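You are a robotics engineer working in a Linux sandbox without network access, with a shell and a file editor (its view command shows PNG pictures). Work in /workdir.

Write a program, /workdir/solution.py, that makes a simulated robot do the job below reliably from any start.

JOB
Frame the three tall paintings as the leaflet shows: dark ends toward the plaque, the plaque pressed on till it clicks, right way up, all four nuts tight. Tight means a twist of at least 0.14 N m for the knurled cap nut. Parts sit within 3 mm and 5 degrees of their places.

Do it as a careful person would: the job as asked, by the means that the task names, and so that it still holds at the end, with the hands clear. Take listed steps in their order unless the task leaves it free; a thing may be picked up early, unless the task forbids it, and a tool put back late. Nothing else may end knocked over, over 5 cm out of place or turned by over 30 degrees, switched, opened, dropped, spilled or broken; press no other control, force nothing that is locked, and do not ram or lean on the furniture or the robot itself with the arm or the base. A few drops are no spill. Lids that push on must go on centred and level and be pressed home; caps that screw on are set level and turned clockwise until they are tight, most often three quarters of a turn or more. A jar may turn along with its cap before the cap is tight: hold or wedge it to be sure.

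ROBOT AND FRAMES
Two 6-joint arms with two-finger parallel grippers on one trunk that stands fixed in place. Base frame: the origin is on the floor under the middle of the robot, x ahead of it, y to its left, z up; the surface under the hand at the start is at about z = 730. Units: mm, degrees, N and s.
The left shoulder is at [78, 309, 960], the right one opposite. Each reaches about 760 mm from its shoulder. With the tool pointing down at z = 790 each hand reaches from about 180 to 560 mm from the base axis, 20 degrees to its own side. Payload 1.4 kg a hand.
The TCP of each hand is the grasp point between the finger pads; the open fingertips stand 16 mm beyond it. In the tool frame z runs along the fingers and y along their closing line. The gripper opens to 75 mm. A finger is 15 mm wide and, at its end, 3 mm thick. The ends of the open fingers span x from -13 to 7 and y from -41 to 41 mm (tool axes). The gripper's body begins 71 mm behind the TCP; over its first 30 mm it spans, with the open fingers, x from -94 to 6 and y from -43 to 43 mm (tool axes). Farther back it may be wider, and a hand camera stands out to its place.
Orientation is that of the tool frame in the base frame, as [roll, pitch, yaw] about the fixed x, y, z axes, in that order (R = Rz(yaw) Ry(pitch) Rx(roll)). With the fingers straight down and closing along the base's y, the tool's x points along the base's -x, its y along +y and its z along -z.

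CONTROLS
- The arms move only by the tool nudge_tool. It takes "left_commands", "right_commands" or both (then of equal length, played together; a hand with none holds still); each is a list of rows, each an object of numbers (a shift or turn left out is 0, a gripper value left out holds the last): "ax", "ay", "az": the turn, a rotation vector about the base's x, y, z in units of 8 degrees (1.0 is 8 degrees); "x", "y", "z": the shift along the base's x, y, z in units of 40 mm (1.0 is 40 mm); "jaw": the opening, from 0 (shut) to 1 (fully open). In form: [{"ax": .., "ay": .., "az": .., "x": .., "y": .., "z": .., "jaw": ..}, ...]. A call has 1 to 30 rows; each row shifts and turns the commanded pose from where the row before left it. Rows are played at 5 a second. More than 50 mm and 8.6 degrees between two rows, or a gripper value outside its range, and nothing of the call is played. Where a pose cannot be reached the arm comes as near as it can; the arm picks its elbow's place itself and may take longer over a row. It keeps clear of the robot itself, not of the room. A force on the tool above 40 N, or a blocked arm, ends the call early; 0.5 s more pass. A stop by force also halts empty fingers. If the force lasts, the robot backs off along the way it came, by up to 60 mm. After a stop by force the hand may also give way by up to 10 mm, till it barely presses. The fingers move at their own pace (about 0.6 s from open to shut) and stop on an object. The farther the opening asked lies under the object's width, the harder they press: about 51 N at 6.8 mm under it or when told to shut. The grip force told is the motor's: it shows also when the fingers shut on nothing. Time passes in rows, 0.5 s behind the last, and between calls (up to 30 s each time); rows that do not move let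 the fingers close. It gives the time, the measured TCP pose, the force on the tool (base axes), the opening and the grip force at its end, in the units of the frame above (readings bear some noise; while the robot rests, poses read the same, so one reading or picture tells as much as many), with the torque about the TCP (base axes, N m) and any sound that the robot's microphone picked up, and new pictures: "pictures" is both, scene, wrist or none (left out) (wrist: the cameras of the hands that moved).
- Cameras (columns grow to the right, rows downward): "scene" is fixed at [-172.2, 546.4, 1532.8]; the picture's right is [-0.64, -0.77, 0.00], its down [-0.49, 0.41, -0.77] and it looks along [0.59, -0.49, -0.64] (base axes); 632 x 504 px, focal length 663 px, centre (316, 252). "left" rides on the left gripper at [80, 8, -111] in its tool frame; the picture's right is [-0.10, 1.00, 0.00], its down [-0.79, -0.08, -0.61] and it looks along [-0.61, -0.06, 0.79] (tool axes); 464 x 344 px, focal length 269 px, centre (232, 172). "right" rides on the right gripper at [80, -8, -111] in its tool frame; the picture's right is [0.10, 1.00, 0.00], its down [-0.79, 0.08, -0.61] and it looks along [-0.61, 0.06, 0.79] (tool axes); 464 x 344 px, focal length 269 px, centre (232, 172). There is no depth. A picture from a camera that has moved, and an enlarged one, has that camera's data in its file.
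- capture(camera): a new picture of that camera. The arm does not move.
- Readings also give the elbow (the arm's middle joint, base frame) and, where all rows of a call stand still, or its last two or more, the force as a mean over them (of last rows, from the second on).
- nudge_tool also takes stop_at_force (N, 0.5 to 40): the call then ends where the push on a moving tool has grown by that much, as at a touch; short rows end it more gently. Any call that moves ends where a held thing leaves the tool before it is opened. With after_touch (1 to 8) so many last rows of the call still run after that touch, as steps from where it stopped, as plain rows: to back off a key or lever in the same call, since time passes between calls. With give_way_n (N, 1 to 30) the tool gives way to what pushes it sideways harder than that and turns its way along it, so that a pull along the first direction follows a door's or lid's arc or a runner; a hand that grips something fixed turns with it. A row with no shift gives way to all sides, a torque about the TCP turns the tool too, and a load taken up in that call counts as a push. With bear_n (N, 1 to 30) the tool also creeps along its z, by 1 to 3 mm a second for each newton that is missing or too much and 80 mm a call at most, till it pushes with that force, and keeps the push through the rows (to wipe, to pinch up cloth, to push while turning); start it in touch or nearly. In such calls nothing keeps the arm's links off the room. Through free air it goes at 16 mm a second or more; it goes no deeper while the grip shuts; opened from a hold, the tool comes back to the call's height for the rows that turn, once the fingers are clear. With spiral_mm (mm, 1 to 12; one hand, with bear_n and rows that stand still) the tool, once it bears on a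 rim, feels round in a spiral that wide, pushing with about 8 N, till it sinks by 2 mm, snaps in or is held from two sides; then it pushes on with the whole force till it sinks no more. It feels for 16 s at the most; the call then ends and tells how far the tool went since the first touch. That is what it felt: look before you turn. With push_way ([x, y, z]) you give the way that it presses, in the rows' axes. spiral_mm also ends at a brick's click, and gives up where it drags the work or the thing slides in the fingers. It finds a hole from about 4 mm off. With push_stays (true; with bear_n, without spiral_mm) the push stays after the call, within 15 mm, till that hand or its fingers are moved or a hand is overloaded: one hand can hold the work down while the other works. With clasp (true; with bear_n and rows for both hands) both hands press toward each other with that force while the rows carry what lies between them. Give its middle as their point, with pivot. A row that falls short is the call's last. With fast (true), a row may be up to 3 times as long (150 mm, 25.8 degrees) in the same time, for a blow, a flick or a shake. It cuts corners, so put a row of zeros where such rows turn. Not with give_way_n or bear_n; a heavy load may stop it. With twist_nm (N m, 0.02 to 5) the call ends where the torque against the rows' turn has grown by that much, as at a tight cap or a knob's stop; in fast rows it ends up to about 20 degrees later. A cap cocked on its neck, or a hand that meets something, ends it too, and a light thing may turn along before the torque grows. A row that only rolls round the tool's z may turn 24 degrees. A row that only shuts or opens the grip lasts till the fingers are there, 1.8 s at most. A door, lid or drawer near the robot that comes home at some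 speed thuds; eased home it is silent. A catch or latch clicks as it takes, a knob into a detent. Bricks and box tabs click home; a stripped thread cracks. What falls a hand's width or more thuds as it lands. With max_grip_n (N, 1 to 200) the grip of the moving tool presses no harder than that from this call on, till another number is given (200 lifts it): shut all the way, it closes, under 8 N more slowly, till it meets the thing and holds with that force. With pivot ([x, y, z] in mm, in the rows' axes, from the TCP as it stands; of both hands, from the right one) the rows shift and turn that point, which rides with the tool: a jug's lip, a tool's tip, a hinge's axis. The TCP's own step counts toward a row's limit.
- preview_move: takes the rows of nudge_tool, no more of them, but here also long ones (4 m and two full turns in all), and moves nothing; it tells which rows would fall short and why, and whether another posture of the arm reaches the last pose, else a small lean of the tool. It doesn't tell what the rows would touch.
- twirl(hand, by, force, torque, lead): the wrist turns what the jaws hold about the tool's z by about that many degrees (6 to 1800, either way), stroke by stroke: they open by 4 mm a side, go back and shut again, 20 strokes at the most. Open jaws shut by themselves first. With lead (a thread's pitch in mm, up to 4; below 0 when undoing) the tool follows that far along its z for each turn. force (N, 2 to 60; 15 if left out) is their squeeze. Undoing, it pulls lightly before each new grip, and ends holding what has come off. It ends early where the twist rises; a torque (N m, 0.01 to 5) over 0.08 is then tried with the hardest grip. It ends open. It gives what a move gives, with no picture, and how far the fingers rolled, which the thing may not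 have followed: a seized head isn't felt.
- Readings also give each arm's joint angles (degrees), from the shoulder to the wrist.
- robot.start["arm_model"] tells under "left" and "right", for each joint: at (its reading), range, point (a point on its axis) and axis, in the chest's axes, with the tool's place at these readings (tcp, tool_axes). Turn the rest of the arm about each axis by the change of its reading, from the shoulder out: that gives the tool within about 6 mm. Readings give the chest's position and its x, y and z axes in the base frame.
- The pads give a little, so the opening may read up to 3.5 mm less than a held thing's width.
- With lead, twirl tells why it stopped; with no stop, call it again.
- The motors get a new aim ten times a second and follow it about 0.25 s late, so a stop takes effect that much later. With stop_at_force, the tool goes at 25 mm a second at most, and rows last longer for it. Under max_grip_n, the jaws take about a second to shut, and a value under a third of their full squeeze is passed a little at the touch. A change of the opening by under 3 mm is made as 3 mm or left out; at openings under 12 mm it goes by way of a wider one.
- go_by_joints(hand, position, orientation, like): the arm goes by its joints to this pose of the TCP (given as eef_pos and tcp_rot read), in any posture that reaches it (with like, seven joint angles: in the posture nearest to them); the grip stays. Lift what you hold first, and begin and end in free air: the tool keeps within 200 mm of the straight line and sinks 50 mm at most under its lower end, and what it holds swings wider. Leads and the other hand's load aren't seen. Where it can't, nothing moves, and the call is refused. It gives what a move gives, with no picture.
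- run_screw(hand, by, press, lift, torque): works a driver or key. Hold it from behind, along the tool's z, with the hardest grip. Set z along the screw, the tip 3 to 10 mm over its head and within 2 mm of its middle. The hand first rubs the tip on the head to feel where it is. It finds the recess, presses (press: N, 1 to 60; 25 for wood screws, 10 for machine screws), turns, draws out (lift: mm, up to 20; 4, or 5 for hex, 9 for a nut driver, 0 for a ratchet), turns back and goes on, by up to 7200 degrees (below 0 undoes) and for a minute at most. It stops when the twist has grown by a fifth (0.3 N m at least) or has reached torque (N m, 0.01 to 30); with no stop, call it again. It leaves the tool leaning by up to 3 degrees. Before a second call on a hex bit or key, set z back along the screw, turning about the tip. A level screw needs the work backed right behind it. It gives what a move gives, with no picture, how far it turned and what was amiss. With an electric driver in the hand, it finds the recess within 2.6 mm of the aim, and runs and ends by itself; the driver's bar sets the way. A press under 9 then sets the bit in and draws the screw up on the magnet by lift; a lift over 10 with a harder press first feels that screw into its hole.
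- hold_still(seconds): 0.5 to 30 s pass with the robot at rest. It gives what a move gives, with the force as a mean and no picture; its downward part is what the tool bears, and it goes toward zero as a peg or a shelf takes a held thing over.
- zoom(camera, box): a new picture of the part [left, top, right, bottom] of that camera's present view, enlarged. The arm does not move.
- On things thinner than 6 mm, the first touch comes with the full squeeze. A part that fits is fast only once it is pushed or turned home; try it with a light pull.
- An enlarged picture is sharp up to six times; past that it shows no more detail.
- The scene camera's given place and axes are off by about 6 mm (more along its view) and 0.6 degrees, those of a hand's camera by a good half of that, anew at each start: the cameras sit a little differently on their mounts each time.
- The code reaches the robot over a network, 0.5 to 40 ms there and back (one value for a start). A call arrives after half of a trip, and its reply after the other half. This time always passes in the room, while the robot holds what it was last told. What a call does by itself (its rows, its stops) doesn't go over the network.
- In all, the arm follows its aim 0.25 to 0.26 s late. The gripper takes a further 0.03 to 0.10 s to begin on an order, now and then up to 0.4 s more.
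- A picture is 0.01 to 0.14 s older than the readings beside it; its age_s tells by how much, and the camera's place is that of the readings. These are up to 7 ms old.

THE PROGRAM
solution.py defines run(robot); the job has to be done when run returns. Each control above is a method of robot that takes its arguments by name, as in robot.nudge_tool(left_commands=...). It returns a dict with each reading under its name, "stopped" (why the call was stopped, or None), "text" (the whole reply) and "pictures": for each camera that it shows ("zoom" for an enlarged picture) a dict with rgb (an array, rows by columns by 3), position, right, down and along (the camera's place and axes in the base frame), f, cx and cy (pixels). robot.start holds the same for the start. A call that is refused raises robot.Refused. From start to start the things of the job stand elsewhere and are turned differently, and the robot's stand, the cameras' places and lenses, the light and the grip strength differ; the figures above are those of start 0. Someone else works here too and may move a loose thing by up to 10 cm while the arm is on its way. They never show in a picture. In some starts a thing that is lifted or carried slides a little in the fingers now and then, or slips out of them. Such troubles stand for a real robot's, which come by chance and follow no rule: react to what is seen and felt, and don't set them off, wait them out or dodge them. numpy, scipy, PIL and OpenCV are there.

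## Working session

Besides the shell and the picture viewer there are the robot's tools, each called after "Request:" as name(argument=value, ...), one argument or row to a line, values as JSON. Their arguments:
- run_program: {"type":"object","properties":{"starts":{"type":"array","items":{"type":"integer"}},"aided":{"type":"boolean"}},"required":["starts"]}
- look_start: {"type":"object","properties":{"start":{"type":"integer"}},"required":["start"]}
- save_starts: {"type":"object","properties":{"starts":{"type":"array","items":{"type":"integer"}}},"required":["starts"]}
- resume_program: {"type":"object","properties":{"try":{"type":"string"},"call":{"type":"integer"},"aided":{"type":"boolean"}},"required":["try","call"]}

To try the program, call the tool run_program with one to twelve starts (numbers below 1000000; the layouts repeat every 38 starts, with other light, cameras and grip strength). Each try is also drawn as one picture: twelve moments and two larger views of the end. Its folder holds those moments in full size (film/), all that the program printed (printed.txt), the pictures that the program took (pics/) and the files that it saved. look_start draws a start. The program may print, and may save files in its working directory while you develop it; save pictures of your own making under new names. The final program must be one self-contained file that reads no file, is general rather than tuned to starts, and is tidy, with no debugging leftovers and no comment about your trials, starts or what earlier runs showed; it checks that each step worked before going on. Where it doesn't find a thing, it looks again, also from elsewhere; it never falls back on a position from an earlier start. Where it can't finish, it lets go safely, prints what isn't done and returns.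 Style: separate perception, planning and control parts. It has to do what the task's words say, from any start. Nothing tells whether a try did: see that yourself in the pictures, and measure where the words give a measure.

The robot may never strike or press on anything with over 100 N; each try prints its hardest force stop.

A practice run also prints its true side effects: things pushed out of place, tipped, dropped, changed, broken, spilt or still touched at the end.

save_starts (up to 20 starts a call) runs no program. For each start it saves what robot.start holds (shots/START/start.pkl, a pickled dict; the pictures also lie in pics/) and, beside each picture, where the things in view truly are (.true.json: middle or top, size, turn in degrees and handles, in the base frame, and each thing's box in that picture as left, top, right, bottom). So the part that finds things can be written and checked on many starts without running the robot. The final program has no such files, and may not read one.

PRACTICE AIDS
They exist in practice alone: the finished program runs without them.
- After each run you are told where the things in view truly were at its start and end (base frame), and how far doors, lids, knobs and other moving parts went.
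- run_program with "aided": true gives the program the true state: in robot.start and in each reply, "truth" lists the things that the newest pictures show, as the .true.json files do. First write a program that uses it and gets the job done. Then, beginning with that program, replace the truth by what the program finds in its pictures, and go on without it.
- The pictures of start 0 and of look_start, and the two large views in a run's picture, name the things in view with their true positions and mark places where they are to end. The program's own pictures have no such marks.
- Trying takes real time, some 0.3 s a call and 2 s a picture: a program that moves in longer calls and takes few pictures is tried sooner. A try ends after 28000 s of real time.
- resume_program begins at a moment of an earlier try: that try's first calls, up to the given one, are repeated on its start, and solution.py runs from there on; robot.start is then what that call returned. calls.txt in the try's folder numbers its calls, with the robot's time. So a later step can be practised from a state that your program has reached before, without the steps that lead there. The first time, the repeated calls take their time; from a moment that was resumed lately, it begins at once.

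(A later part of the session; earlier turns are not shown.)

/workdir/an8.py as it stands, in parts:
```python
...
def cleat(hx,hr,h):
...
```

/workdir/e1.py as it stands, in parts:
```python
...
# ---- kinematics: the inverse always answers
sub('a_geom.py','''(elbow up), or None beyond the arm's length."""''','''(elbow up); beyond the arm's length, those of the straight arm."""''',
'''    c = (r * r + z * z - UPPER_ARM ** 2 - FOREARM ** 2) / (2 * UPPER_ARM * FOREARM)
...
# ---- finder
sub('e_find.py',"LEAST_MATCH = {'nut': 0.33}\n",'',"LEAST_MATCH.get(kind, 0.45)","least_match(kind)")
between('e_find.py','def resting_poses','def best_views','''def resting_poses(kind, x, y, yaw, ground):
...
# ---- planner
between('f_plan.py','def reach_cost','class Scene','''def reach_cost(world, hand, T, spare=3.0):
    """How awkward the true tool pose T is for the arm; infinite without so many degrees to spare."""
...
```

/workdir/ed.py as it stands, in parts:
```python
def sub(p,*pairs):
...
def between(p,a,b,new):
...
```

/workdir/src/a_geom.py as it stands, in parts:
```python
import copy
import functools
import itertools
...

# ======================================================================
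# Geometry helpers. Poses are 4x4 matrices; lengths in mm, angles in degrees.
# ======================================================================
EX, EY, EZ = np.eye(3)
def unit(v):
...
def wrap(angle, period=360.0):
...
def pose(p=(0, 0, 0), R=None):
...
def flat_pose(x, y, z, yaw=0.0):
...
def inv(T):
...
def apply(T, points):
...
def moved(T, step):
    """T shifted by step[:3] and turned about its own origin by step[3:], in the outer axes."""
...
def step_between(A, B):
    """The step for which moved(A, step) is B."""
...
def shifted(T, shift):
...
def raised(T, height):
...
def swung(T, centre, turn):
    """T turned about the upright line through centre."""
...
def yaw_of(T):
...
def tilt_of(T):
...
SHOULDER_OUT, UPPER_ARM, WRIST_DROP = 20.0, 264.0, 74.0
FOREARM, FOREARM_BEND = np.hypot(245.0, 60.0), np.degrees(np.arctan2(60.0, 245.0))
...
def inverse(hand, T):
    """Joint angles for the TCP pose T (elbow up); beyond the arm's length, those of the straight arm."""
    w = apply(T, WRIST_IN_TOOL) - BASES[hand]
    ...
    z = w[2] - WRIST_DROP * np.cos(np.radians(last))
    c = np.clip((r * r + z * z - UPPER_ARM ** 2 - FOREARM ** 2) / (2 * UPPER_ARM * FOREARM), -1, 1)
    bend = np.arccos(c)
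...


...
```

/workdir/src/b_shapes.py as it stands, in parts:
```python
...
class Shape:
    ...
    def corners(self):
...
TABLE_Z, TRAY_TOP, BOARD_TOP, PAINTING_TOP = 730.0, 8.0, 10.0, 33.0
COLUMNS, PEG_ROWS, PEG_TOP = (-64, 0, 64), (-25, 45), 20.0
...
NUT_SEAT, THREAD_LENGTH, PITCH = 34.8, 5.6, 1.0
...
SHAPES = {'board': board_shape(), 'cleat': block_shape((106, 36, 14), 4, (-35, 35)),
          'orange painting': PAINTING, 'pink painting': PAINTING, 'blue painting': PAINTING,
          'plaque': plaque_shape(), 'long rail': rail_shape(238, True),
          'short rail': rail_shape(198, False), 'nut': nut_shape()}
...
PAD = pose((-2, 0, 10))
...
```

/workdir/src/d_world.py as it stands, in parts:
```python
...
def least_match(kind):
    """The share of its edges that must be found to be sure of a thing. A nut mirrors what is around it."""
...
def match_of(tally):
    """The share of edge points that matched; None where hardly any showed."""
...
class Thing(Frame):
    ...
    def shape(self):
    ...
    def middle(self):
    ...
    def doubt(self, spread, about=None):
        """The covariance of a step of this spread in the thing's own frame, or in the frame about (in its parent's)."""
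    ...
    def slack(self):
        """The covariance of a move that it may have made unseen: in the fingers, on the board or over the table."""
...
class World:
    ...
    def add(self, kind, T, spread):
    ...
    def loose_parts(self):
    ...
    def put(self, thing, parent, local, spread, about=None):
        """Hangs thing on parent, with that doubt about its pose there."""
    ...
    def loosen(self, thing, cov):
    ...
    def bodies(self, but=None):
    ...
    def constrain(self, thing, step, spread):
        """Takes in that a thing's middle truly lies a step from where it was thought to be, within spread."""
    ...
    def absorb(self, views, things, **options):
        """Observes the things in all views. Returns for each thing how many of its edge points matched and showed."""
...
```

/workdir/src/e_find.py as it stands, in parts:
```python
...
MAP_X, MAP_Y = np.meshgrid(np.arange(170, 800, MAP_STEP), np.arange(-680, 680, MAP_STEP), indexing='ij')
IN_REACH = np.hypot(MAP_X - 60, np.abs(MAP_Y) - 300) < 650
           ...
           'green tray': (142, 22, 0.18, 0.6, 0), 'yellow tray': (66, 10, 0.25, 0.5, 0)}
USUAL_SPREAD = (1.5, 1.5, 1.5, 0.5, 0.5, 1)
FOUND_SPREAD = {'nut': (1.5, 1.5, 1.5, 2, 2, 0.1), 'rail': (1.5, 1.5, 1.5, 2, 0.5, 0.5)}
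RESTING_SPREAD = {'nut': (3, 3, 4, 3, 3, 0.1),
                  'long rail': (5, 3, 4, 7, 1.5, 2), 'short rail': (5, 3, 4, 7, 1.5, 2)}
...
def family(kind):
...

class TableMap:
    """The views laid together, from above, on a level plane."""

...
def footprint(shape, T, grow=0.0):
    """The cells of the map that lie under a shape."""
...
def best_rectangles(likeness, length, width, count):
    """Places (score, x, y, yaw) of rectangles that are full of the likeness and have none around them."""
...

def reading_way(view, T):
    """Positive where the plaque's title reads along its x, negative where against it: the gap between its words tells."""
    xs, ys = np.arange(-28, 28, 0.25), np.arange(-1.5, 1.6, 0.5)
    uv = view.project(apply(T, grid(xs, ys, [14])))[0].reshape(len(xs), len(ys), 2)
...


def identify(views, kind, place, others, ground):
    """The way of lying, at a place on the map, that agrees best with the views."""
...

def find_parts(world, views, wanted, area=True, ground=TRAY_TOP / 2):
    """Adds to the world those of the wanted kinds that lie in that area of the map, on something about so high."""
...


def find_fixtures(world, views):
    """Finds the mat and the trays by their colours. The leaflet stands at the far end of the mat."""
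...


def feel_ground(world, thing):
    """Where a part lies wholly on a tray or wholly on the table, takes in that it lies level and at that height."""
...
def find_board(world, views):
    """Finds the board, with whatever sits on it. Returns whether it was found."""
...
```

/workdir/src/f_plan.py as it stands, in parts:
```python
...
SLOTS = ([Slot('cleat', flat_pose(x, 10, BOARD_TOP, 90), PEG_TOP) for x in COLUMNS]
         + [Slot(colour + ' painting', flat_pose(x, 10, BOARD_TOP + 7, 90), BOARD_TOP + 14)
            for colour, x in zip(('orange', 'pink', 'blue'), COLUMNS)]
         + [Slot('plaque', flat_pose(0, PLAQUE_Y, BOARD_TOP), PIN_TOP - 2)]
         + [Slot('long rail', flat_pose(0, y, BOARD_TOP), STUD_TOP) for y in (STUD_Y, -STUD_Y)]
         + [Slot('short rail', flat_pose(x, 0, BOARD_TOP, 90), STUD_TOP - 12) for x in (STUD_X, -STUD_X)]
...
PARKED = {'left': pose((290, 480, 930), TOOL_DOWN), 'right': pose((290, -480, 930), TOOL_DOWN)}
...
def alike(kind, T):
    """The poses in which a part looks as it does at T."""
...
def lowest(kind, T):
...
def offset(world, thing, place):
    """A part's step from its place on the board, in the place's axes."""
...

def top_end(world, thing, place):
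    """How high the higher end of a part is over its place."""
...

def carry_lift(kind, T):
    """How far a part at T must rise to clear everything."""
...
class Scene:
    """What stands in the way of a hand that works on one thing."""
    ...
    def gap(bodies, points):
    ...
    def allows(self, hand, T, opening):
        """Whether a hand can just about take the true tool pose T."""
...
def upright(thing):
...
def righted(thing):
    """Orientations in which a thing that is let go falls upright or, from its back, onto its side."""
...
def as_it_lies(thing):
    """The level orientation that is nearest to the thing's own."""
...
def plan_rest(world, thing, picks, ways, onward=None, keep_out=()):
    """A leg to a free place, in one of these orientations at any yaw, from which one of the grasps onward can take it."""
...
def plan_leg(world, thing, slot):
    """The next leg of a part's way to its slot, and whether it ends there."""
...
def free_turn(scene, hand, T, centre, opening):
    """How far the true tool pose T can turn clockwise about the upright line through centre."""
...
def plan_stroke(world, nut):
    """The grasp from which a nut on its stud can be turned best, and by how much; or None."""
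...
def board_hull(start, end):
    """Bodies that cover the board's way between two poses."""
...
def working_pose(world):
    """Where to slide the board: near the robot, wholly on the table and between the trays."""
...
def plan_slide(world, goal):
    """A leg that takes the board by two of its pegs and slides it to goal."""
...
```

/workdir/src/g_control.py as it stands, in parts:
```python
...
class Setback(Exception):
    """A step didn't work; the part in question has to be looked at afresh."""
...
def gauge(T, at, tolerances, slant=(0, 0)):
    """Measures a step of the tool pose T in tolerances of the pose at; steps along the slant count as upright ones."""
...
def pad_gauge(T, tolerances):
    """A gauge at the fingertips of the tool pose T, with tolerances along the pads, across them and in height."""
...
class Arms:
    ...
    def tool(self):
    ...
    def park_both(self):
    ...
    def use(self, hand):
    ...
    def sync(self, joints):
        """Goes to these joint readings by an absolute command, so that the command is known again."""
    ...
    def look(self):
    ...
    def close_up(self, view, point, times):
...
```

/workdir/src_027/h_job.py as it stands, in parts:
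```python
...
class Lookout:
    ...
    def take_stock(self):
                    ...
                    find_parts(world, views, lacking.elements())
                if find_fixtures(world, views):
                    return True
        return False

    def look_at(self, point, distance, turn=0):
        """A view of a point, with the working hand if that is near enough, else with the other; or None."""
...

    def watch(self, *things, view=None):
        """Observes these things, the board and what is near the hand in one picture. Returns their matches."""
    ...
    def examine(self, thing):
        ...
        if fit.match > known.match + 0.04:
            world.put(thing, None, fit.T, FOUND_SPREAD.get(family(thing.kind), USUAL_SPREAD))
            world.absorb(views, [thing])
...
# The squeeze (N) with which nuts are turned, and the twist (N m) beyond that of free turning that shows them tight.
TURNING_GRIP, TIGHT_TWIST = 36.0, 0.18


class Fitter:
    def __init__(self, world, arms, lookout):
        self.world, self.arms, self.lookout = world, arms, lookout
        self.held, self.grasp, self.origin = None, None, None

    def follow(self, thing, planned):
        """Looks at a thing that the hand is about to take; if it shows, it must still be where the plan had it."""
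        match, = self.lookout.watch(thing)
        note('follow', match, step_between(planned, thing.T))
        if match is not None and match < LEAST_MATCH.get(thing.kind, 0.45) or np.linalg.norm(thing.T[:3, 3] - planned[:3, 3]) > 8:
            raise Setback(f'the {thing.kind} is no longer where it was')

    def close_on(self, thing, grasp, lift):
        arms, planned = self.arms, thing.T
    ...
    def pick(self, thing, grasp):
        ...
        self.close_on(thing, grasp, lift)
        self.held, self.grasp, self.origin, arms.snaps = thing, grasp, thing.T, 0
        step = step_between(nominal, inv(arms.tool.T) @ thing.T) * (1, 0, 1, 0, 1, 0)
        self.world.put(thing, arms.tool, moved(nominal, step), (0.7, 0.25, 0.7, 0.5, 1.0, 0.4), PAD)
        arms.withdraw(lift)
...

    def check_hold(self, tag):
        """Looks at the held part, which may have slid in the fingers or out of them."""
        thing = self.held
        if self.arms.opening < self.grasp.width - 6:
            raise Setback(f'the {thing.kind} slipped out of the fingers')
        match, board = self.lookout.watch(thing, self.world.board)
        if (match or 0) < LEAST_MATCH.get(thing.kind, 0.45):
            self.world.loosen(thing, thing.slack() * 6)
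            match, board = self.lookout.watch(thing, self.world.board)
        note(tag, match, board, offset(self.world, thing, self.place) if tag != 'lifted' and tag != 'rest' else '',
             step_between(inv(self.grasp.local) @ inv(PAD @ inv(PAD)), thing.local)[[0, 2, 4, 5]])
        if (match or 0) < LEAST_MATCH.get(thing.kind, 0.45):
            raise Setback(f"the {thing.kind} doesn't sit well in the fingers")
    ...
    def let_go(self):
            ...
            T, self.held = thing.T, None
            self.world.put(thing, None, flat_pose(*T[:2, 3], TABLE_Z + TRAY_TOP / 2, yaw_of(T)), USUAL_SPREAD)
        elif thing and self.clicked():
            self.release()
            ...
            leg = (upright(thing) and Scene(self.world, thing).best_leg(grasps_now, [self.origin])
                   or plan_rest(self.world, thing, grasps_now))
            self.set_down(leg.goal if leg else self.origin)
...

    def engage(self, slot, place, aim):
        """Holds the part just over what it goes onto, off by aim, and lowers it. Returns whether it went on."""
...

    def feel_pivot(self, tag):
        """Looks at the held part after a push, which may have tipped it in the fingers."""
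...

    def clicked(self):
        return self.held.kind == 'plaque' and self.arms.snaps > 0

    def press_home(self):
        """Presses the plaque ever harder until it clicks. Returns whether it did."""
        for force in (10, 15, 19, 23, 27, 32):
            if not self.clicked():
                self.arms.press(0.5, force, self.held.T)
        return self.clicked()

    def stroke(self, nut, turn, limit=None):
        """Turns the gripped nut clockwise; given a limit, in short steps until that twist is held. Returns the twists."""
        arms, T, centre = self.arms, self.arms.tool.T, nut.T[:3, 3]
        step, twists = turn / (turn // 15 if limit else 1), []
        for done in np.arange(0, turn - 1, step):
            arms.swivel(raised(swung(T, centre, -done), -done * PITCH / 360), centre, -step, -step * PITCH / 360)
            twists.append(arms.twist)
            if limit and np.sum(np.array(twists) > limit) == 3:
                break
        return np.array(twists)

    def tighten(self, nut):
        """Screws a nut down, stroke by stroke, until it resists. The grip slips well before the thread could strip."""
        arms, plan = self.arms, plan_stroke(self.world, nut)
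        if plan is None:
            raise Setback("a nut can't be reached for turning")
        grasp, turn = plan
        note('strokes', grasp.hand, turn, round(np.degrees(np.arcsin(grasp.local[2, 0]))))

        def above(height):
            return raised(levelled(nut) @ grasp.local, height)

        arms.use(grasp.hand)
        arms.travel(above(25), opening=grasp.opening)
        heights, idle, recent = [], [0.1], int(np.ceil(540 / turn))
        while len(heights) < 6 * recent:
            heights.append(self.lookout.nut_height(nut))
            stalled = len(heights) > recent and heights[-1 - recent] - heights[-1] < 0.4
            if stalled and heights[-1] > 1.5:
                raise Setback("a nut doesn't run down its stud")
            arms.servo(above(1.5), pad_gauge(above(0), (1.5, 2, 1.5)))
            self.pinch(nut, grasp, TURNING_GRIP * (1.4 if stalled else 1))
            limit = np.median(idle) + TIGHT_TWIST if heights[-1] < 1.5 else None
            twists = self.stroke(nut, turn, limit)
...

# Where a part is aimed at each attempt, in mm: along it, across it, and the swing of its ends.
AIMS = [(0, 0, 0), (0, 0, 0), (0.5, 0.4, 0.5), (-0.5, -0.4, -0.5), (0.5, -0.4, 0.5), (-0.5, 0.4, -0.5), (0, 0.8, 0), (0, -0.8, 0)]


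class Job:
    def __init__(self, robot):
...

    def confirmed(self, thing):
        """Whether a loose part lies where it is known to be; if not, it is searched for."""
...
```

```bash
cd /workdir; cat > e2.py <<'E'
from ed import *
sub('a_geom.py',"beyond the arm's length, those of the straight arm.","beyond the arm's length, those of the stretched arm.","(2 * UPPER_ARM * FOREARM), -1, 1)","(2 * UPPER_ARM * FOREARM), -1, 0.9925)",
"import copy\n","import contextlib\nimport copy\n")
between('e_find.py','def find_parts','def find_fixtures','''def find_parts(world, views, wanted, area=True, grounds=(TRAY_TOP / 2,)):
    """Adds to the world those of the wanted kinds that lie in that area of the map, on something about so high."""
    wanted = list(wanted)
    for name in ('pink painting', 'orange painting', 'blue painting', 'cleat', 'rail', 'plaque', 'nut'):
        kinds, options, found = sorted({kind for kind in wanted if family(kind) == name}), [], []
        for ground in grounds if kinds else ():
            height = ground + 4 + 0.7 * SHAPES[kinds[0]].size[2] - 3 * (name == 'nut')
            likeness = TableMap([world.aim(view) for view in views], height, world.casts).likeness(name) * (area & IN_REACH)
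            for thing in world.things[1:]:
                if thing.middle[2] > TABLE_Z + ground or family(thing.kind) == name:
                    likeness[footprint(thing.shape, thing.T, 1)] = 0
            for kind in kinds:
                length, width = SHAPES[kind].size[:2]
                for score, *place in best_rectangles(likeness, length, width, sum(k in kinds for k in wanted) + 2):
                    fit = identify(views, kind, place, world.bodies(), ground + 1)
                    options.append((score + 2 * fit.match + length / 400, kind, fit, likeness))
        free = np.ones(MAP_X.shape)
        for _, kind, fit, likeness in sorted(options, key=lambda option: -option[0]):
            cells = footprint(SHAPES[kind], fit.T, -2)
            if kind in wanted and fit.match > least_match(kind) and (likeness * free)[cells].mean() > 0.25:
                wanted.remove(kind)
                found.append(world.add(kind, fit.T, found_spread(kind)))
                free[cells] = 0
        world.absorb(views, found)


''')
sub('e_find.py','''USUAL_SPREAD = (1.5, 1.5, 1.5, 0.5, 0.5, 1)
FOUND_SPREAD = {'nut': (1.5, 1.5, 1.5, 2, 2, 0.1), 'rail': (1.5, 1.5, 1.5, 2, 0.5, 0.5)}
''','','''class TableMap:''','''def found_spread(kind):
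    """The doubt about the pose of a part that has just been found or let go."""
    return (1.5, 1.5, 1.5) + {'nut': (2, 2, 0.1), 'rail': (2, 0.5, 0.5)}.get(family(kind), (1, 0.7, 1))


class TableMap:''')
sub('f_plan.py','PIN_TOP - 2)]','PIN_TOP - 1)]','''def top_end(''','''def nearest_place(world, slot, T):
    """Of the poses on the board that fill a slot, the one turned most like T."""
    return min(alike(slot.kind, slot.local), key=lambda place: np.linalg.norm(step_between(world.board.T @ place, T)[3:]))


def sits_in(world, thing, slot):
    """Whether a part sits in a slot or, if it is a nut, at any height on the slot's stud."""
    place = inv(thing.T) @ world.board.T @ nearest_place(world, slot, thing.T)
    if thing.kind == 'nut':
        x, y, z = apply(inv(world.board.T @ slot.local), thing.middle)
        return np.hypot(x, y) < 6 and 0 < z < 22
    return np.linalg.norm(apply(place, thing.shape.corners()) - thing.shape.corners(), axis=1).max() < 3.5


def top_end(''')
sub('h_job.py','''                if find_fixtures(world, views):
                    return True
''','''                if find_fixtures(world, views):
                    for thing in world.loose_parts():
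                        feel_ground(world, thing)
                    return True
''')
between('h_job.py','    def watch(','''# ======================================================================
# Handling''','''    def pictures(self, thing, view=None):
        """A view from where the hand is and, of a small thing, an enlarged one."""
        view, length = view or self.arms.look(), thing.shape.size[0]
        return [view] + ([self.arms.close_up(view, thing.middle, min(3, 140 / length))] if length < 70 else [])

    def watch(self, thing, views=None):
        """Observes a thing, the board with its parts and what is near the hand. Returns the thing's match and the board's."""
        world, assembly = self.world, self.world.assembly()
        shown = assembly + [other for other in world.things if other not in assembly
                            and (other is thing or np.linalg.norm(other.middle - self.arms.tool.T[:3, 3]) < 150)]
        for other in shown:
            world.loosen(other, other.slack() * 0.04 ** 2)
        tallies = world.absorb(views or self.pictures(thing), shown, restless=True)
        tallies[0] = tallies[:len(assembly)].sum(0)
        return match_of(tallies[shown.index(thing)]), match_of(tallies[0])

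    def track(self, thing, views=None):
        """Observes a thing that must show, and looks farther afield if it doesn't match. Returns whether it is seen."""
        views = views or self.pictures(thing)
        for widen in (0, 5):
            self.world.loosen(thing, thing.slack() * widen)
            match, board = self.watch(thing, views)
            self.last = match, board
            if (match or 0) > least_match(thing.kind):
                return True
        return False

    def examine(self, thing):
        """Looks from close by, and from several sides if need be, how a loose part lies. Returns whether it is there."""
        world, views, match = self.world, [], None
        for turn in (0, 60, -60):
            view = self.look_at(thing.middle, 170 + thing.shape.size[0] / 3, turn)
            if view:
                pictures = self.pictures(thing, view)
                match = self.watch(thing, pictures)[0]
                views.append(pictures[-1])
            if tilt_of(thing.T) < 5 and (len(views) > 1 if thing.kind == 'nut' else (match or 0) > 0.62):
                break
        views = [world.aim(view) for view in views]
        known = fit_edges(views, thing.shape, thing.T, thing.doubt((0.5,) * 6), world.bodies(thing))
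        ground = lowest(thing.kind, thing.T) - TABLE_Z
        fit = identify(views, thing.kind, (*thing.middle[:2], yaw_of(thing.T)), world.bodies(thing), ground)
        note('examine', thing.kind, thing.middle, tilt_of(thing.T), len(views), match, known.match, fit.match, tilt_of(fit.T), fit.T[:3, 3])
        if fit.match > known.match + 0.04:
            world.put(thing, None, fit.T, found_spread(thing.kind))
            world.absorb(views, [thing])
        if max(known.match, fit.match) < least_match(thing.kind):
            return False
        feel_ground(world, thing)
        if thing.kind == 'plaque' and upright(thing):
            self.read_title(thing, views)
        return True

    def read_title(self, plaque, views):
        """Turns the plaque's frame so that its title reads along x."""
        reads = sum(reading_way(view, plaque) for view in views)
        for turn in (40, -40, 80, -80):
            note('reads', reads)
            if abs(reads) > 0.35:
                self.world.put(plaque, None, plaque.T @ flat_pose(0, 0, 0, 180 * (reads < 0)), (1, 1, 0.5, 0.3, 0.3, 1))
                return
            view = self.look_at(plaque.middle, 190, turn)
            reads += reading_way(self.pictures(plaque, view)[-1], plaque) if view else 0
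        raise Setback("the plaque's title can't be read")

    def look_around(self, point):
        spots = [(0, 0, 0), (-70, 0, 0), (0, 90, 50), (70, 0, 0), (0, -90, -50)]
        views = [self.look_at(np.array([point[0] + x, point[1] + y, TABLE_Z + 15]), 270, turn) for x, y, turn in spots]
        return [view for view in views if view]

    def keep_board(self):
        """Makes sure of the board's place, and searches for it if it has been moved."""
        board = self.world.board
        view = self.look_at(board.middle, 290)
        if view and self.track(board, [view]):
            return
        note('board lost')
        if not (find_board(self.world, self.look_around(board.middle)) or find_board(self.world, self.survey())):
            raise Setback("the board can't be found")

    def search(self, kind, near=None):
        """Looks for a loose part around a point, then everywhere. Returns whether it was found."""
        world, count = self.world, len(self.world.things)
        for wide in (False, True) if near is not None else (True,):
            if wide:
                views, area = self.survey(np.random.uniform(-40, 50)), True
            else:
                views, area = self.look_around(near), np.hypot(MAP_X - near[0], MAP_Y - near[1]) < 190
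            find_parts(world, views, [kind], area, (TRAY_TOP / 2, PEG_TOP, PAINTING_TOP))
            if len(world.things) > count:
                note('found', kind, world.things[-1].middle, tilt_of(world.things[-1].T), wide)
                return True
        return False

    def nut_height(self, nut):
        """How high a nut that the hand hovers over stands above its seat."""
        world = self.world
        world.loosen(nut, nut.doubt((0.1, 0.1, 0.5, 0.3, 0.3, 0)))
        world.loosen(world.board, world.board.slack() * 0.03)
        if (self.watch(nut)[0] or 0) < least_match('nut'):
            world.put(nut, None, nut.T, found_spread('nut'))
            raise Setback("the nut isn't seen on its stud")
        return nut.local[2, 3] - NUT_SEAT

    def seated(self, thing, slot):
        """Looks, from here and from aside, whether a part that was let go sits in its slot."""
        self.watch(thing)
        for turn in (50, -50):
            view = self.look_at(thing.middle, 190 + thing.shape.size[0] / 3, turn)
            match = view and self.watch(thing, [view])[0]
            note('seated?', match, offset(self.world, thing, nearest_place(self.world, slot, thing.T)))
            if (match or 0) > least_match(thing.kind) + 0.1 and sits_in(self.world, thing, slot):
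                return True
        return False


''')
sub('e_find.py','''def reading_way(view, T):
    """Positive where the plaque's title reads along its x, negative where against it: the gap between its words tells."""
''','''def reading_way(view, plaque):
    """Positive where the plaque's title reads along its x, negative where against it: the gap between its words tells."""
    T = fit_edges([view], plaque.shape, plaque.T, plaque.doubt((1, 1, 1, 0.5, 0.5, 1)), []).T
''')
between('h_job.py','    def follow(','    def close_on','''    def follow(self, thing, planned):
        """Looks at a thing that the hand is about to take; if it shows, it must still be where the plan had it."""
        match = self.lookout.watch(thing)[0]
        note('follow', match, step_between(planned, thing.T))
        if match is not None and match < least_match(thing.kind) or np.linalg.norm(thing.T[:3, 3] - planned[:3, 3]) > 8:
            raise Setback(f'the {thing.kind} is no longer where it was')

''')
between('h_job.py','    def check_hold','    def carry','''    def check_hold(self, tag):
        """Looks at the held part, which may have slid in the fingers or out of them."""
        thing = self.held
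        if self.arms.opening < self.grasp.width - 6:
            raise Setback(f'the {thing.kind} slipped out of the fingers')
        seen = self.lookout.track(thing)
        note(tag, *self.lookout.last, offset(self.world, thing, self.place) if tag != 'lifted' and tag != 'rest' else '',
             step_between(inv(self.grasp.local), thing.local)[[0, 2, 4, 5]])
        if not seen:
            raise Setback(f"the {thing.kind} doesn't sit well in the fingers")

''')
sub('h_job.py','(0.7, 0.25, 0.7, 0.5, 1.0, 0.4), PAD)','(0.7, 0.25, 0.45, 0.5, 0.7, 0.4), PAD)',
'FOUND_SPREAD.get(family(thing.kind), USUAL_SPREAD)','found_spread(thing.kind)',
'yaw_of(T)), USUAL_SPREAD)','yaw_of(T)), found_spread(thing.kind))',
'plan_rest(self.world, thing, grasps_now))','plan_rest(self.world, thing, grasps_now, as_it_lies(thing)))',
'self.held, self.grasp, self.origin, arms.snaps = thing, grasp, thing.T, 0','self.held, self.grasp, self.origin = thing, grasp, thing.T',
'self.held, self.grasp, self.origin = None, None, None','self.held, self.grasp, self.origin, self.clicked = None, None, None, False',
'elif thing and self.clicked():',"elif thing and thing.kind == 'plaque' and self.clicked:")
between('h_job.py','    def engage','    def feel_pivot','''    def land(self, slot, place, aim, beyond=2.5):
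        """Holds the part just over what it goes onto, off by aim, and lowers it that far beyond the first touch."""
        world, arms, thing = self.world, self.arms, self.held
        entry, half = slot.entry - place[2, 3], thing.shape.size[0] / 2 - 9
        tolerances = (0.6, 0.6, 2.2, 1.5, min(1.5, 70 / (half + 1)), min(5, 32 / (half + 1)))
        slant = arms.slant(world.board.T @ raised(place, entry))
        if abs(top_end(world, thing, place) - entry - 3) > 9:
            arms.glide(raised(world.board.T @ place, entry + 11) @ inv(thing.local))
            self.check_hold('near')
        for looks in range(4):
            goal = shifted(world.board.T @ place @ aim, (*4 * slant, entry + 4))
            T = goal @ inv(thing.local)
            measure = gauge(T, goal, tolerances, slant)
            if looks and arms.miss(T, measure) < 1.3:
                break
            arms.servo(T, measure, 4)
            self.check_hold('align')
        arms.press(offset(world, thing, place)[2] - entry + beyond, 2, thing.T)
        self.feel_pivot('land')

    def gauge_nut(self, slot, place, across):
        """Rests the held nut's rim on the tip of its stud. That tells its distance, which the camera judges poorly."""
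        world, nut = self.world, self.held
        self.land(slot, place, pose(5 * across), beyond=4)
        miss = slot.entry - place[2, 3] - offset(world, nut, place)[2]
        ray = np.r_[unit(nut.local[:3, 3] - world.cameras[self.arms.hand].local[:3, 3]), 0, 0, 0]
        if abs(miss) < 3.5:
            world.loosen(nut, 4 * np.outer(ray, ray))
            world.constrain(nut, np.eye(6)[2] * miss, (999, 999, 0.2, 999, 999, 999))
        note('gauged', miss, offset(world, nut, place))

    def went_on(self, slot, place):
        """Whether the part that has landed has sunk onto its pegs, pins or studs, if need be after a shake."""
        def sunk():
            return slot.entry - place[2, 3] - top_end(self.world, self.held, place) > (1.8 if slot.kind == 'nut' else 2.5)

        if not sunk():
            self.arms.press(1, 3, self.held.T, shake=True)
            self.feel_pivot('shaken')
        return sunk()

''')
between('h_job.py','    def clicked','''# ======================================================================
# The job''','''    def press_home(self):
        """Presses the plaque ever harder until it clicks. Returns whether it did."""
        snaps = self.arms.snaps
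        for force in (10, 15, 19, 23, 27, 32):
            with contextlib.suppress(Setback):
                self.arms.press(0.5, force, self.held.T)
            self.clicked = self.arms.snaps > snaps
            if self.clicked:
                break
        return self.clicked

    def stroke(self, nut, turn, limit=None):
        """Turns the gripped nut clockwise; given a limit, in short steps until that twist is held. Returns the twists."""
        arms, T, centre = self.arms, self.arms.tool.T, nut.T[:3, 3]
        step, twists = turn / (turn // 15 if limit else 1), []
        with contextlib.suppress(Setback):
            for done in np.arange(0, turn - 1, step):
                arms.swivel(raised(swung(T, centre, -done), -done * PITCH / 360), centre, -step, -step * PITCH / 360)
                twists.append(arms.twist)
                if limit and np.sum(np.array(twists) > limit) == 3:
                    break
        return np.array(twists)

    def tighten(self, nut):
        """Screws a nut down, stroke by stroke, until it resists. The grip slips well before the thread could strip."""
        world, arms, plan = self.world, self.arms, plan_stroke(self.world, nut)
        if plan is None:
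            raise Setback("a nut can't be reached for turning")
        grasp, turn = plan
        note('strokes', grasp.hand, turn, round(np.degrees(np.arcsin(grasp.local[2, 0]))))

        def above(height):
            return raised(flat_pose(*nut.T[:3, 3], yaw) @ grasp.local, height)

        yaw, heights, idle, recent = yaw_of(nut.T), [], [0.1], int(np.ceil(900 / turn))
        arms.use(grasp.hand)
        arms.travel(above(25), opening=grasp.opening)
        while len(heights) < 6 * recent:
            heights.append(self.lookout.nut_height(nut))
            stalled, low = len(heights) > recent and heights[-1 - recent] - heights[-1] < 0.6, heights[-1] < 2.5
            if stalled and not low:
                raise Setback("a nut doesn't run down its stud")
            arms.servo(above(1.5), pad_gauge(above(0), (1.5, 2, 1.5)))
            self.pinch(nut, grasp, TURNING_GRIP * (1.4 if stalled else 1))
            limit = np.median(idle) + TIGHT_TWIST if low else None
            twists = self.stroke(nut, turn, limit)
            note('stroke', heights[-1], twists, arms.opening, yaw_of(world.board.T), *self.lookout.last)
            arms.grip(grasp.opening)
            if low and np.sum(twists > limit) >= 2:
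                world.loosen(world.board, world.board.slack() * 0.2)
                arms.withdraw(30)
                self.lookout.nut_height(nut)
                return
            idle += [] if low else list(twists)
            turned = wrap(yaw_of(above(0)) - yaw_of(arms.tool.T) - 120) + 120
            arms.steer(raised(arms.tool.T, 6), pad_gauge(arms.tool.T, (2, 2, 3)))
            arms.swivel(swung(above(7), nut.middle, -turned), nut.middle, turned)
            arms.sync(arms.command)
        raise Setback("a nut doesn't get tight")

    def drive_home(self, place):
        """Takes a part that has gone on the rest of its way, or a nut onto its thread. Returns whether that worked."""
        arms, thing = self.arms, self.held
        if thing.kind == 'nut':
            turn = free_turn(Scene(self.world, thing), arms.hand, arms.tool.T, thing.middle, arms.opening + 2)
            self.stroke(thing, max(turn, 20))
            return True
        if not self.lower(place):
            return False
        if thing.kind == 'plaque':
            return self.press_home()
        arms.press(1, 2, thing.T)
        return True

    def fit(self, slot, goal):
        """Puts the held part into its slot and lets go."""
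        world, arms, thing = self.world, self.arms, self.held
        place = self.place = nearest_place(world, slot, goal)
        self.carry(world.board.T @ place)
        if not self.lookout.track(world.board):
            raise Setback('the board is no longer where it was')
        self.check_hold('over')
        across = unit((inv(world.board.T @ place) @ arms.tool.T)[:3, 1] * (1, 1, 0))
        drift = np.zeros(3)
        for attempt, (ahead, aside, swing) in enumerate(AIMS):
            if not Scene(world, thing).allows(arms.hand, world.board.T @ place @ inv(thing.local), self.grasp.width):
                raise Setback(f'the {thing.kind} has slid too far in the fingers')
            if slot.kind == 'nut' and attempt % 4 == 0:
                self.gauge_nut(slot, place, across)
            aim = ahead * np.cross(across, EZ) + aside * across
            self.land(slot, place, flat_pose(*aim - drift, np.degrees(swing / max(thing.shape.size[0] / 2, 30))))
            drift = np.clip(drift + 0.5 * (offset(world, thing, place)[:3] - aim) * (1, 1, 0), -1.5, 1.5)
            if self.went_on(slot, place) and self.drive_home(place):
                break
            note('RETRY')
        else:
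            raise Setback(f"the {thing.kind} won't go on")
        self.release()
        if slot.kind == 'nut':
            world.put(thing, world.board, raised(slot.local, THREAD_LENGTH), (0.3, 0.3, 0.7, 0.5, 0.5, 0.1))
        else:
            world.put(thing, world.board, place, (0.8, 0.8, 0.7, 0.5, 0.4, 0.5))


''')
sub('h_job.py','''# Where a part is aimed at each attempt, in mm: along it, across it, and the swing of its ends.
AIMS = [(0, 0, 0), (0, 0, 0), (0.5, 0.4, 0.5), (-0.5, -0.4, -0.5), (0.5, -0.4, 0.5), (-0.5, 0.4, -0.5), (0, 0.8, 0), (0, -0.8, 0)]


''','''
''','''TURNING_GRIP, TIGHT_TWIST = 36.0, 0.18
''','''TURNING_GRIP, TIGHT_TWIST = 36.0, 0.18
# Where a part is aimed at each attempt, in mm: along the fingers' pads, across them, and the swing of its ends.
AIMS = [(0, 0, 0), (0, 0, 0), (0.8, 0, 0), (-0.8, 0, 0), (0, 0.5, 0.4), (0, -0.5, -0.4), (1.4, 0.2, -0.4), (-1.4, -0.2, 0.4)]
''','tries=8','tries=10')
between('h_job.py','    def confirmed',None,'''    def seek(self, thing):
        """Forgets how a loose part lay, and searches for it."""
        self.world.things.remove(thing)
        self.lookout.search(thing.kind, thing.middle)

    def confirmed(self, thing):
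        """Whether a loose part lies where it is known to be; if not, it is searched for."""
        there = self.lookout.examine(thing)
        if not there:
            self.seek(thing)
        return there

    def move(self, thing, leg):
        """Sets a loose part down elsewhere."""
        self.fitter.pick(thing, leg.grasp)
        self.fitter.set_down(leg.goal)
        if 10 < tilt_of(leg.goal) % 90 < 80:
            self.seek(thing)
        else:
            self.lookout.watch(thing)

    def bring_board_near(self):
        """One step towards a board within easy reach: a part out of its way, or the slide itself."""
        world = self.world
        goal = working_pose(world)
        step = step_between(world.board.T, goal)
        note('board', world.board.T[:3, 3], yaw_of(world.board.T), step)
        if np.linalg.norm(step[:2]) < 18 and abs(step[5]) < 9:
            return True
        way = board_hull(world.board.T, goal)
        for thing in world.loose_parts():
            if Scene.gap([(shape, inv(T)) for shape, T in way], apply(thing.T, thing.shape.points) * (1, 1, 0) + EZ * (TABLE_Z + 5)) < 5:
                if self.confirmed(thing):
                    picks = Scene(world, thing).picks()
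                    leg = (plan_rest(world, thing, picks, righted(thing), keep_out=way)
                           or plan_rest(world, thing, picks, as_it_lies(thing), keep_out=way))
                    if leg is None:
                        raise Setback(f"the {thing.kind} can't be taken out of the board's way")
                    note('=====', thing.kind, leg.grasp.hand, False, leg.cost, leg.goal[:3, 3], tilt_of(leg.goal))
                    self.move(thing, leg)
                return False
        leg = plan_slide(world, goal)
        if leg is None:
            raise Setback("the board's pegs are out of reach")
        self.fitter.slide_board(leg)
        note('slid', *self.lookout.watch(world.board))
        return False

    def bring(self, slot):
        """One leg of a part's way into the slot. Returns the part once it sits there."""
        world, goal = self.world, self.world.board.T @ slot.local
        parts = [thing for thing in world.things if thing.kind == slot.kind and thing not in self.fitted]
        if not parts:
            self.lookout.search(slot.kind)
            return None
        for thing in sorted(parts, key=lambda thing: np.linalg.norm(thing.middle - goal[:3, 3])):
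            if thing.parent is None and not self.confirmed(thing):
                return None
            if sits_in(world, thing, slot) and (slot.kind != 'plaque' or self.fitter.clicked):
                local = inv(world.board.T) @ thing.T
                world.put(thing, world.board, raised(slot.local, local[2, 3] - NUT_SEAT) if slot.kind == 'nut' else local, (0.5,) * 6)
                return thing
            leg, final = plan_leg(world, thing, slot)
            if leg:
                break
        else:
            raise Setback(f'no {slot.kind} can be taken')
        note('=====', slot.kind, leg.grasp.hand, final, leg.cost, leg.grasp.opening, round(np.degrees(np.arcsin(leg.grasp.local[2, 0]))), leg.goal[:3, 3], tilt_of(leg.goal))
        if not final:
            self.move(thing, leg)
            return None
        self.fitter.pick(thing, leg.grasp)
        self.fitter.fit(slot, leg.goal)
        if slot.kind == 'nut' or self.lookout.seated(thing, slot) or slot.kind == 'plaque':
            return thing
        world.put(thing, None, thing.T, found_spread(thing.kind))
        raise Setback(f"the {slot.kind} doesn't sit right")

    def fill(self, slot):
        """One step towards a slot that is filled for good. Returns whether it is."""
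        world, thing = self.world, self.bring(slot)
        if thing is None:
            return False
        if slot.kind == 'nut':
            self.fitter.tighten(thing)
        if slot.kind.endswith('painting'):
            cleats = [other for other in world.things if other.kind == 'cleat']
            world.things.remove(min(cleats, key=lambda cleat: np.linalg.norm(cleat.middle - thing.middle)))
        self.fitted.append(thing)
        return True
''')
E
python3 e2.py
cat > src/exp13.py <<'E'
def run(robot):
    global REC,JOB
    REC=Rec(robot)
    try:
        JOB=job=Job(REC); job.arms.park_both(); note('stock',job.lookout.take_stock(),len(job.world.things)); checkpoint(job,'stock')
        job.persist(job.bring_board_near); checkpoint(job,'slid')
        for slot in SLOTS:
            if not job.persist(job.fill,slot,tries=7): note('GAVE UP'); job.fitter.let_go(); break
            checkpoint(job,'tight' if slot.kind=='nut' else slot.kind); REC.save()
        else: note('ALL DONE')
        job.arms.travel(PARKED[job.arms.hand])
    except BaseException: note(traceback.format_exc())
    REC.save()
E
./build.sh exp13; cat an26.py; cat an21.py | head -40; ls /tmp/F*.pkl
```

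```text
# offline planner check on the surveyed worlds
from devp import *
import sys
def lean_of(g):return round(np.degrees(np.arcsin(g.local[2,0])))
for s in [int(a) for a in sys.argv[1:]] or SET:
    W=pickle.load(open(f'/tmp/F{s}.pkl','rb'));W.fixtures={k:(block_shape(sh.size,1000),T) for k,(sh,T) in W.fixtures.items()};t0=time.time()
    G=working_pose(W);leg=plan_slide(W,G);print(s,'board',W.board.T[:2,3].round(),round(yaw_of(W.board.T)),'->',G[:2,3].round(),round(yaw_of(G)),leg and (leg.grasp.hand[0],lean_of(leg.grasp),round(leg.cost,1)),end=' | ')
    W.board.local=G
    for slot in SLOTS:
        c=[t for t in W.loose_parts() if t.kind==slot.kind]
        if not c:print('none',end=' ');continue
        g=W.board.T@slot.local;t=min(c,key=lambda t:np.linalg.norm(t.middle-g[:3,3]));print(slot.kind[:2],end=':')
        for k in range(4):
            leg,final=plan_leg(W,t,slot)
            if leg is None:print('FAIL',t.middle.round(),end=' ');break
            print(f'{leg.grasp.hand[0]}{lean_of(leg.grasp)}'+(f'({leg.cost:.0f})' if leg.cost>4 else ''),end=' ' if final else '>')
            if final:break
            t.local=leg.goal if tilt_of(leg.goal)<1 else flat_pose(*leg.goal[:2,3],lowest(t.kind,leg.goal),yaw_of(leg.goal))
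        t.parent,t.local=W.board,slot.local
        if slot.kind=='nut':
            p=plan_stroke(W,t);print('S',p and (p[0].hand[0],lean_of(p[0]),p[1]),end=' ')
    print('t',round(time.time()-t0))
from devp import *
import sys
ALL=['cleat']*3+['orange painting','pink painting','blue painting','plaque']+['long rail','short rail']*2+['nut']*4
for s in [int(a) for a in sys.argv[1:]] or SET:
    V=survey(s);W=World();TT=true_things(s);t0=time.time()
    for h in BASES:W.fit_mount([v for v in V if v.hand==h])
    ok=find_board(W,V);W.casts={h:colour_cast([W.aim(v) for v in V if v.hand==h],W.board) for h in BASES};t1=time.time()
    if not ok:print(s,'NO BOARD');continue
    find_parts(W,V,ALL);find_fixtures(W,V);t2=time.time()
    print(s,len(W.things),'t',round(t1-t0),round(t2-t1),end=' ');E=[]
    c=lambda k,T:apply(T,[0,0,SHAPES[k].size[2]/2]);pairs=[]
    for k,T,tilt in TT:
        m=[t for t in W.things if t.kind==k and np.linalg.norm(t.middle-c(k,T))<25]
        if not m:print('MISSING',k,c(k,T).round(),tilt,end='; ');continue
        pairs.append((k,T,tilt,min(m,key=lambda t:np.linalg.norm(t.middle-c(k,T)))))
    A=np.array([p[3].middle for p in pairs]);B=np.array([c(*p[:2]) for p in pairs]);M=cv2.estimateAffinePartial2D(A[:,:2].copy(),B[:,:2].copy(),method=cv2.LMEDS)[0]
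    A[:,:2]=A[:,:2]@M[:,:2].T+M[:,2];g=np.degrees(np.arctan2(M[1,0],M[0,0]))
    for (k,T,tilt,m),e in zip(pairs,A-B):
        dy=wrap(yaw_of(m.T)+g-yaw_of(T),360 if k=='board' or 'paint' in k else 180)*(k!='nut');dt=tilt_of(m.T)-tilt
        if k=='board':e[2]=0
        if abs(dy)>2 or abs(dt)>(5 if k!='nut' else 12) or np.abs(e).max()>4:print('BAD',k,c(k,T).round(),e.round(),round(dy),round(tilt_of(m.T)),tilt,end='; ')
    print('std',np.std(A-B,0).round(1),[sorted(sh.size[:2].round().astype(int).tolist()) for sh,T in list(W.fixtures.values())[:3]])
    pickle.dump(W,open(f'/tmp/F{s}.pkl','wb'))
/tmp/F0.pkl
/tmp/F1.pkl
/tmp/F14.pkl
/tmp/F17.pkl
/tmp/F19.pkl
/tmp/F2.pkl
/tmp/F27.pkl
/tmp/F29.pkl
/tmp/F32.pkl
/tmp/F34.pkl
/tmp/F35.pkl
/tmp/F9.pkl
```

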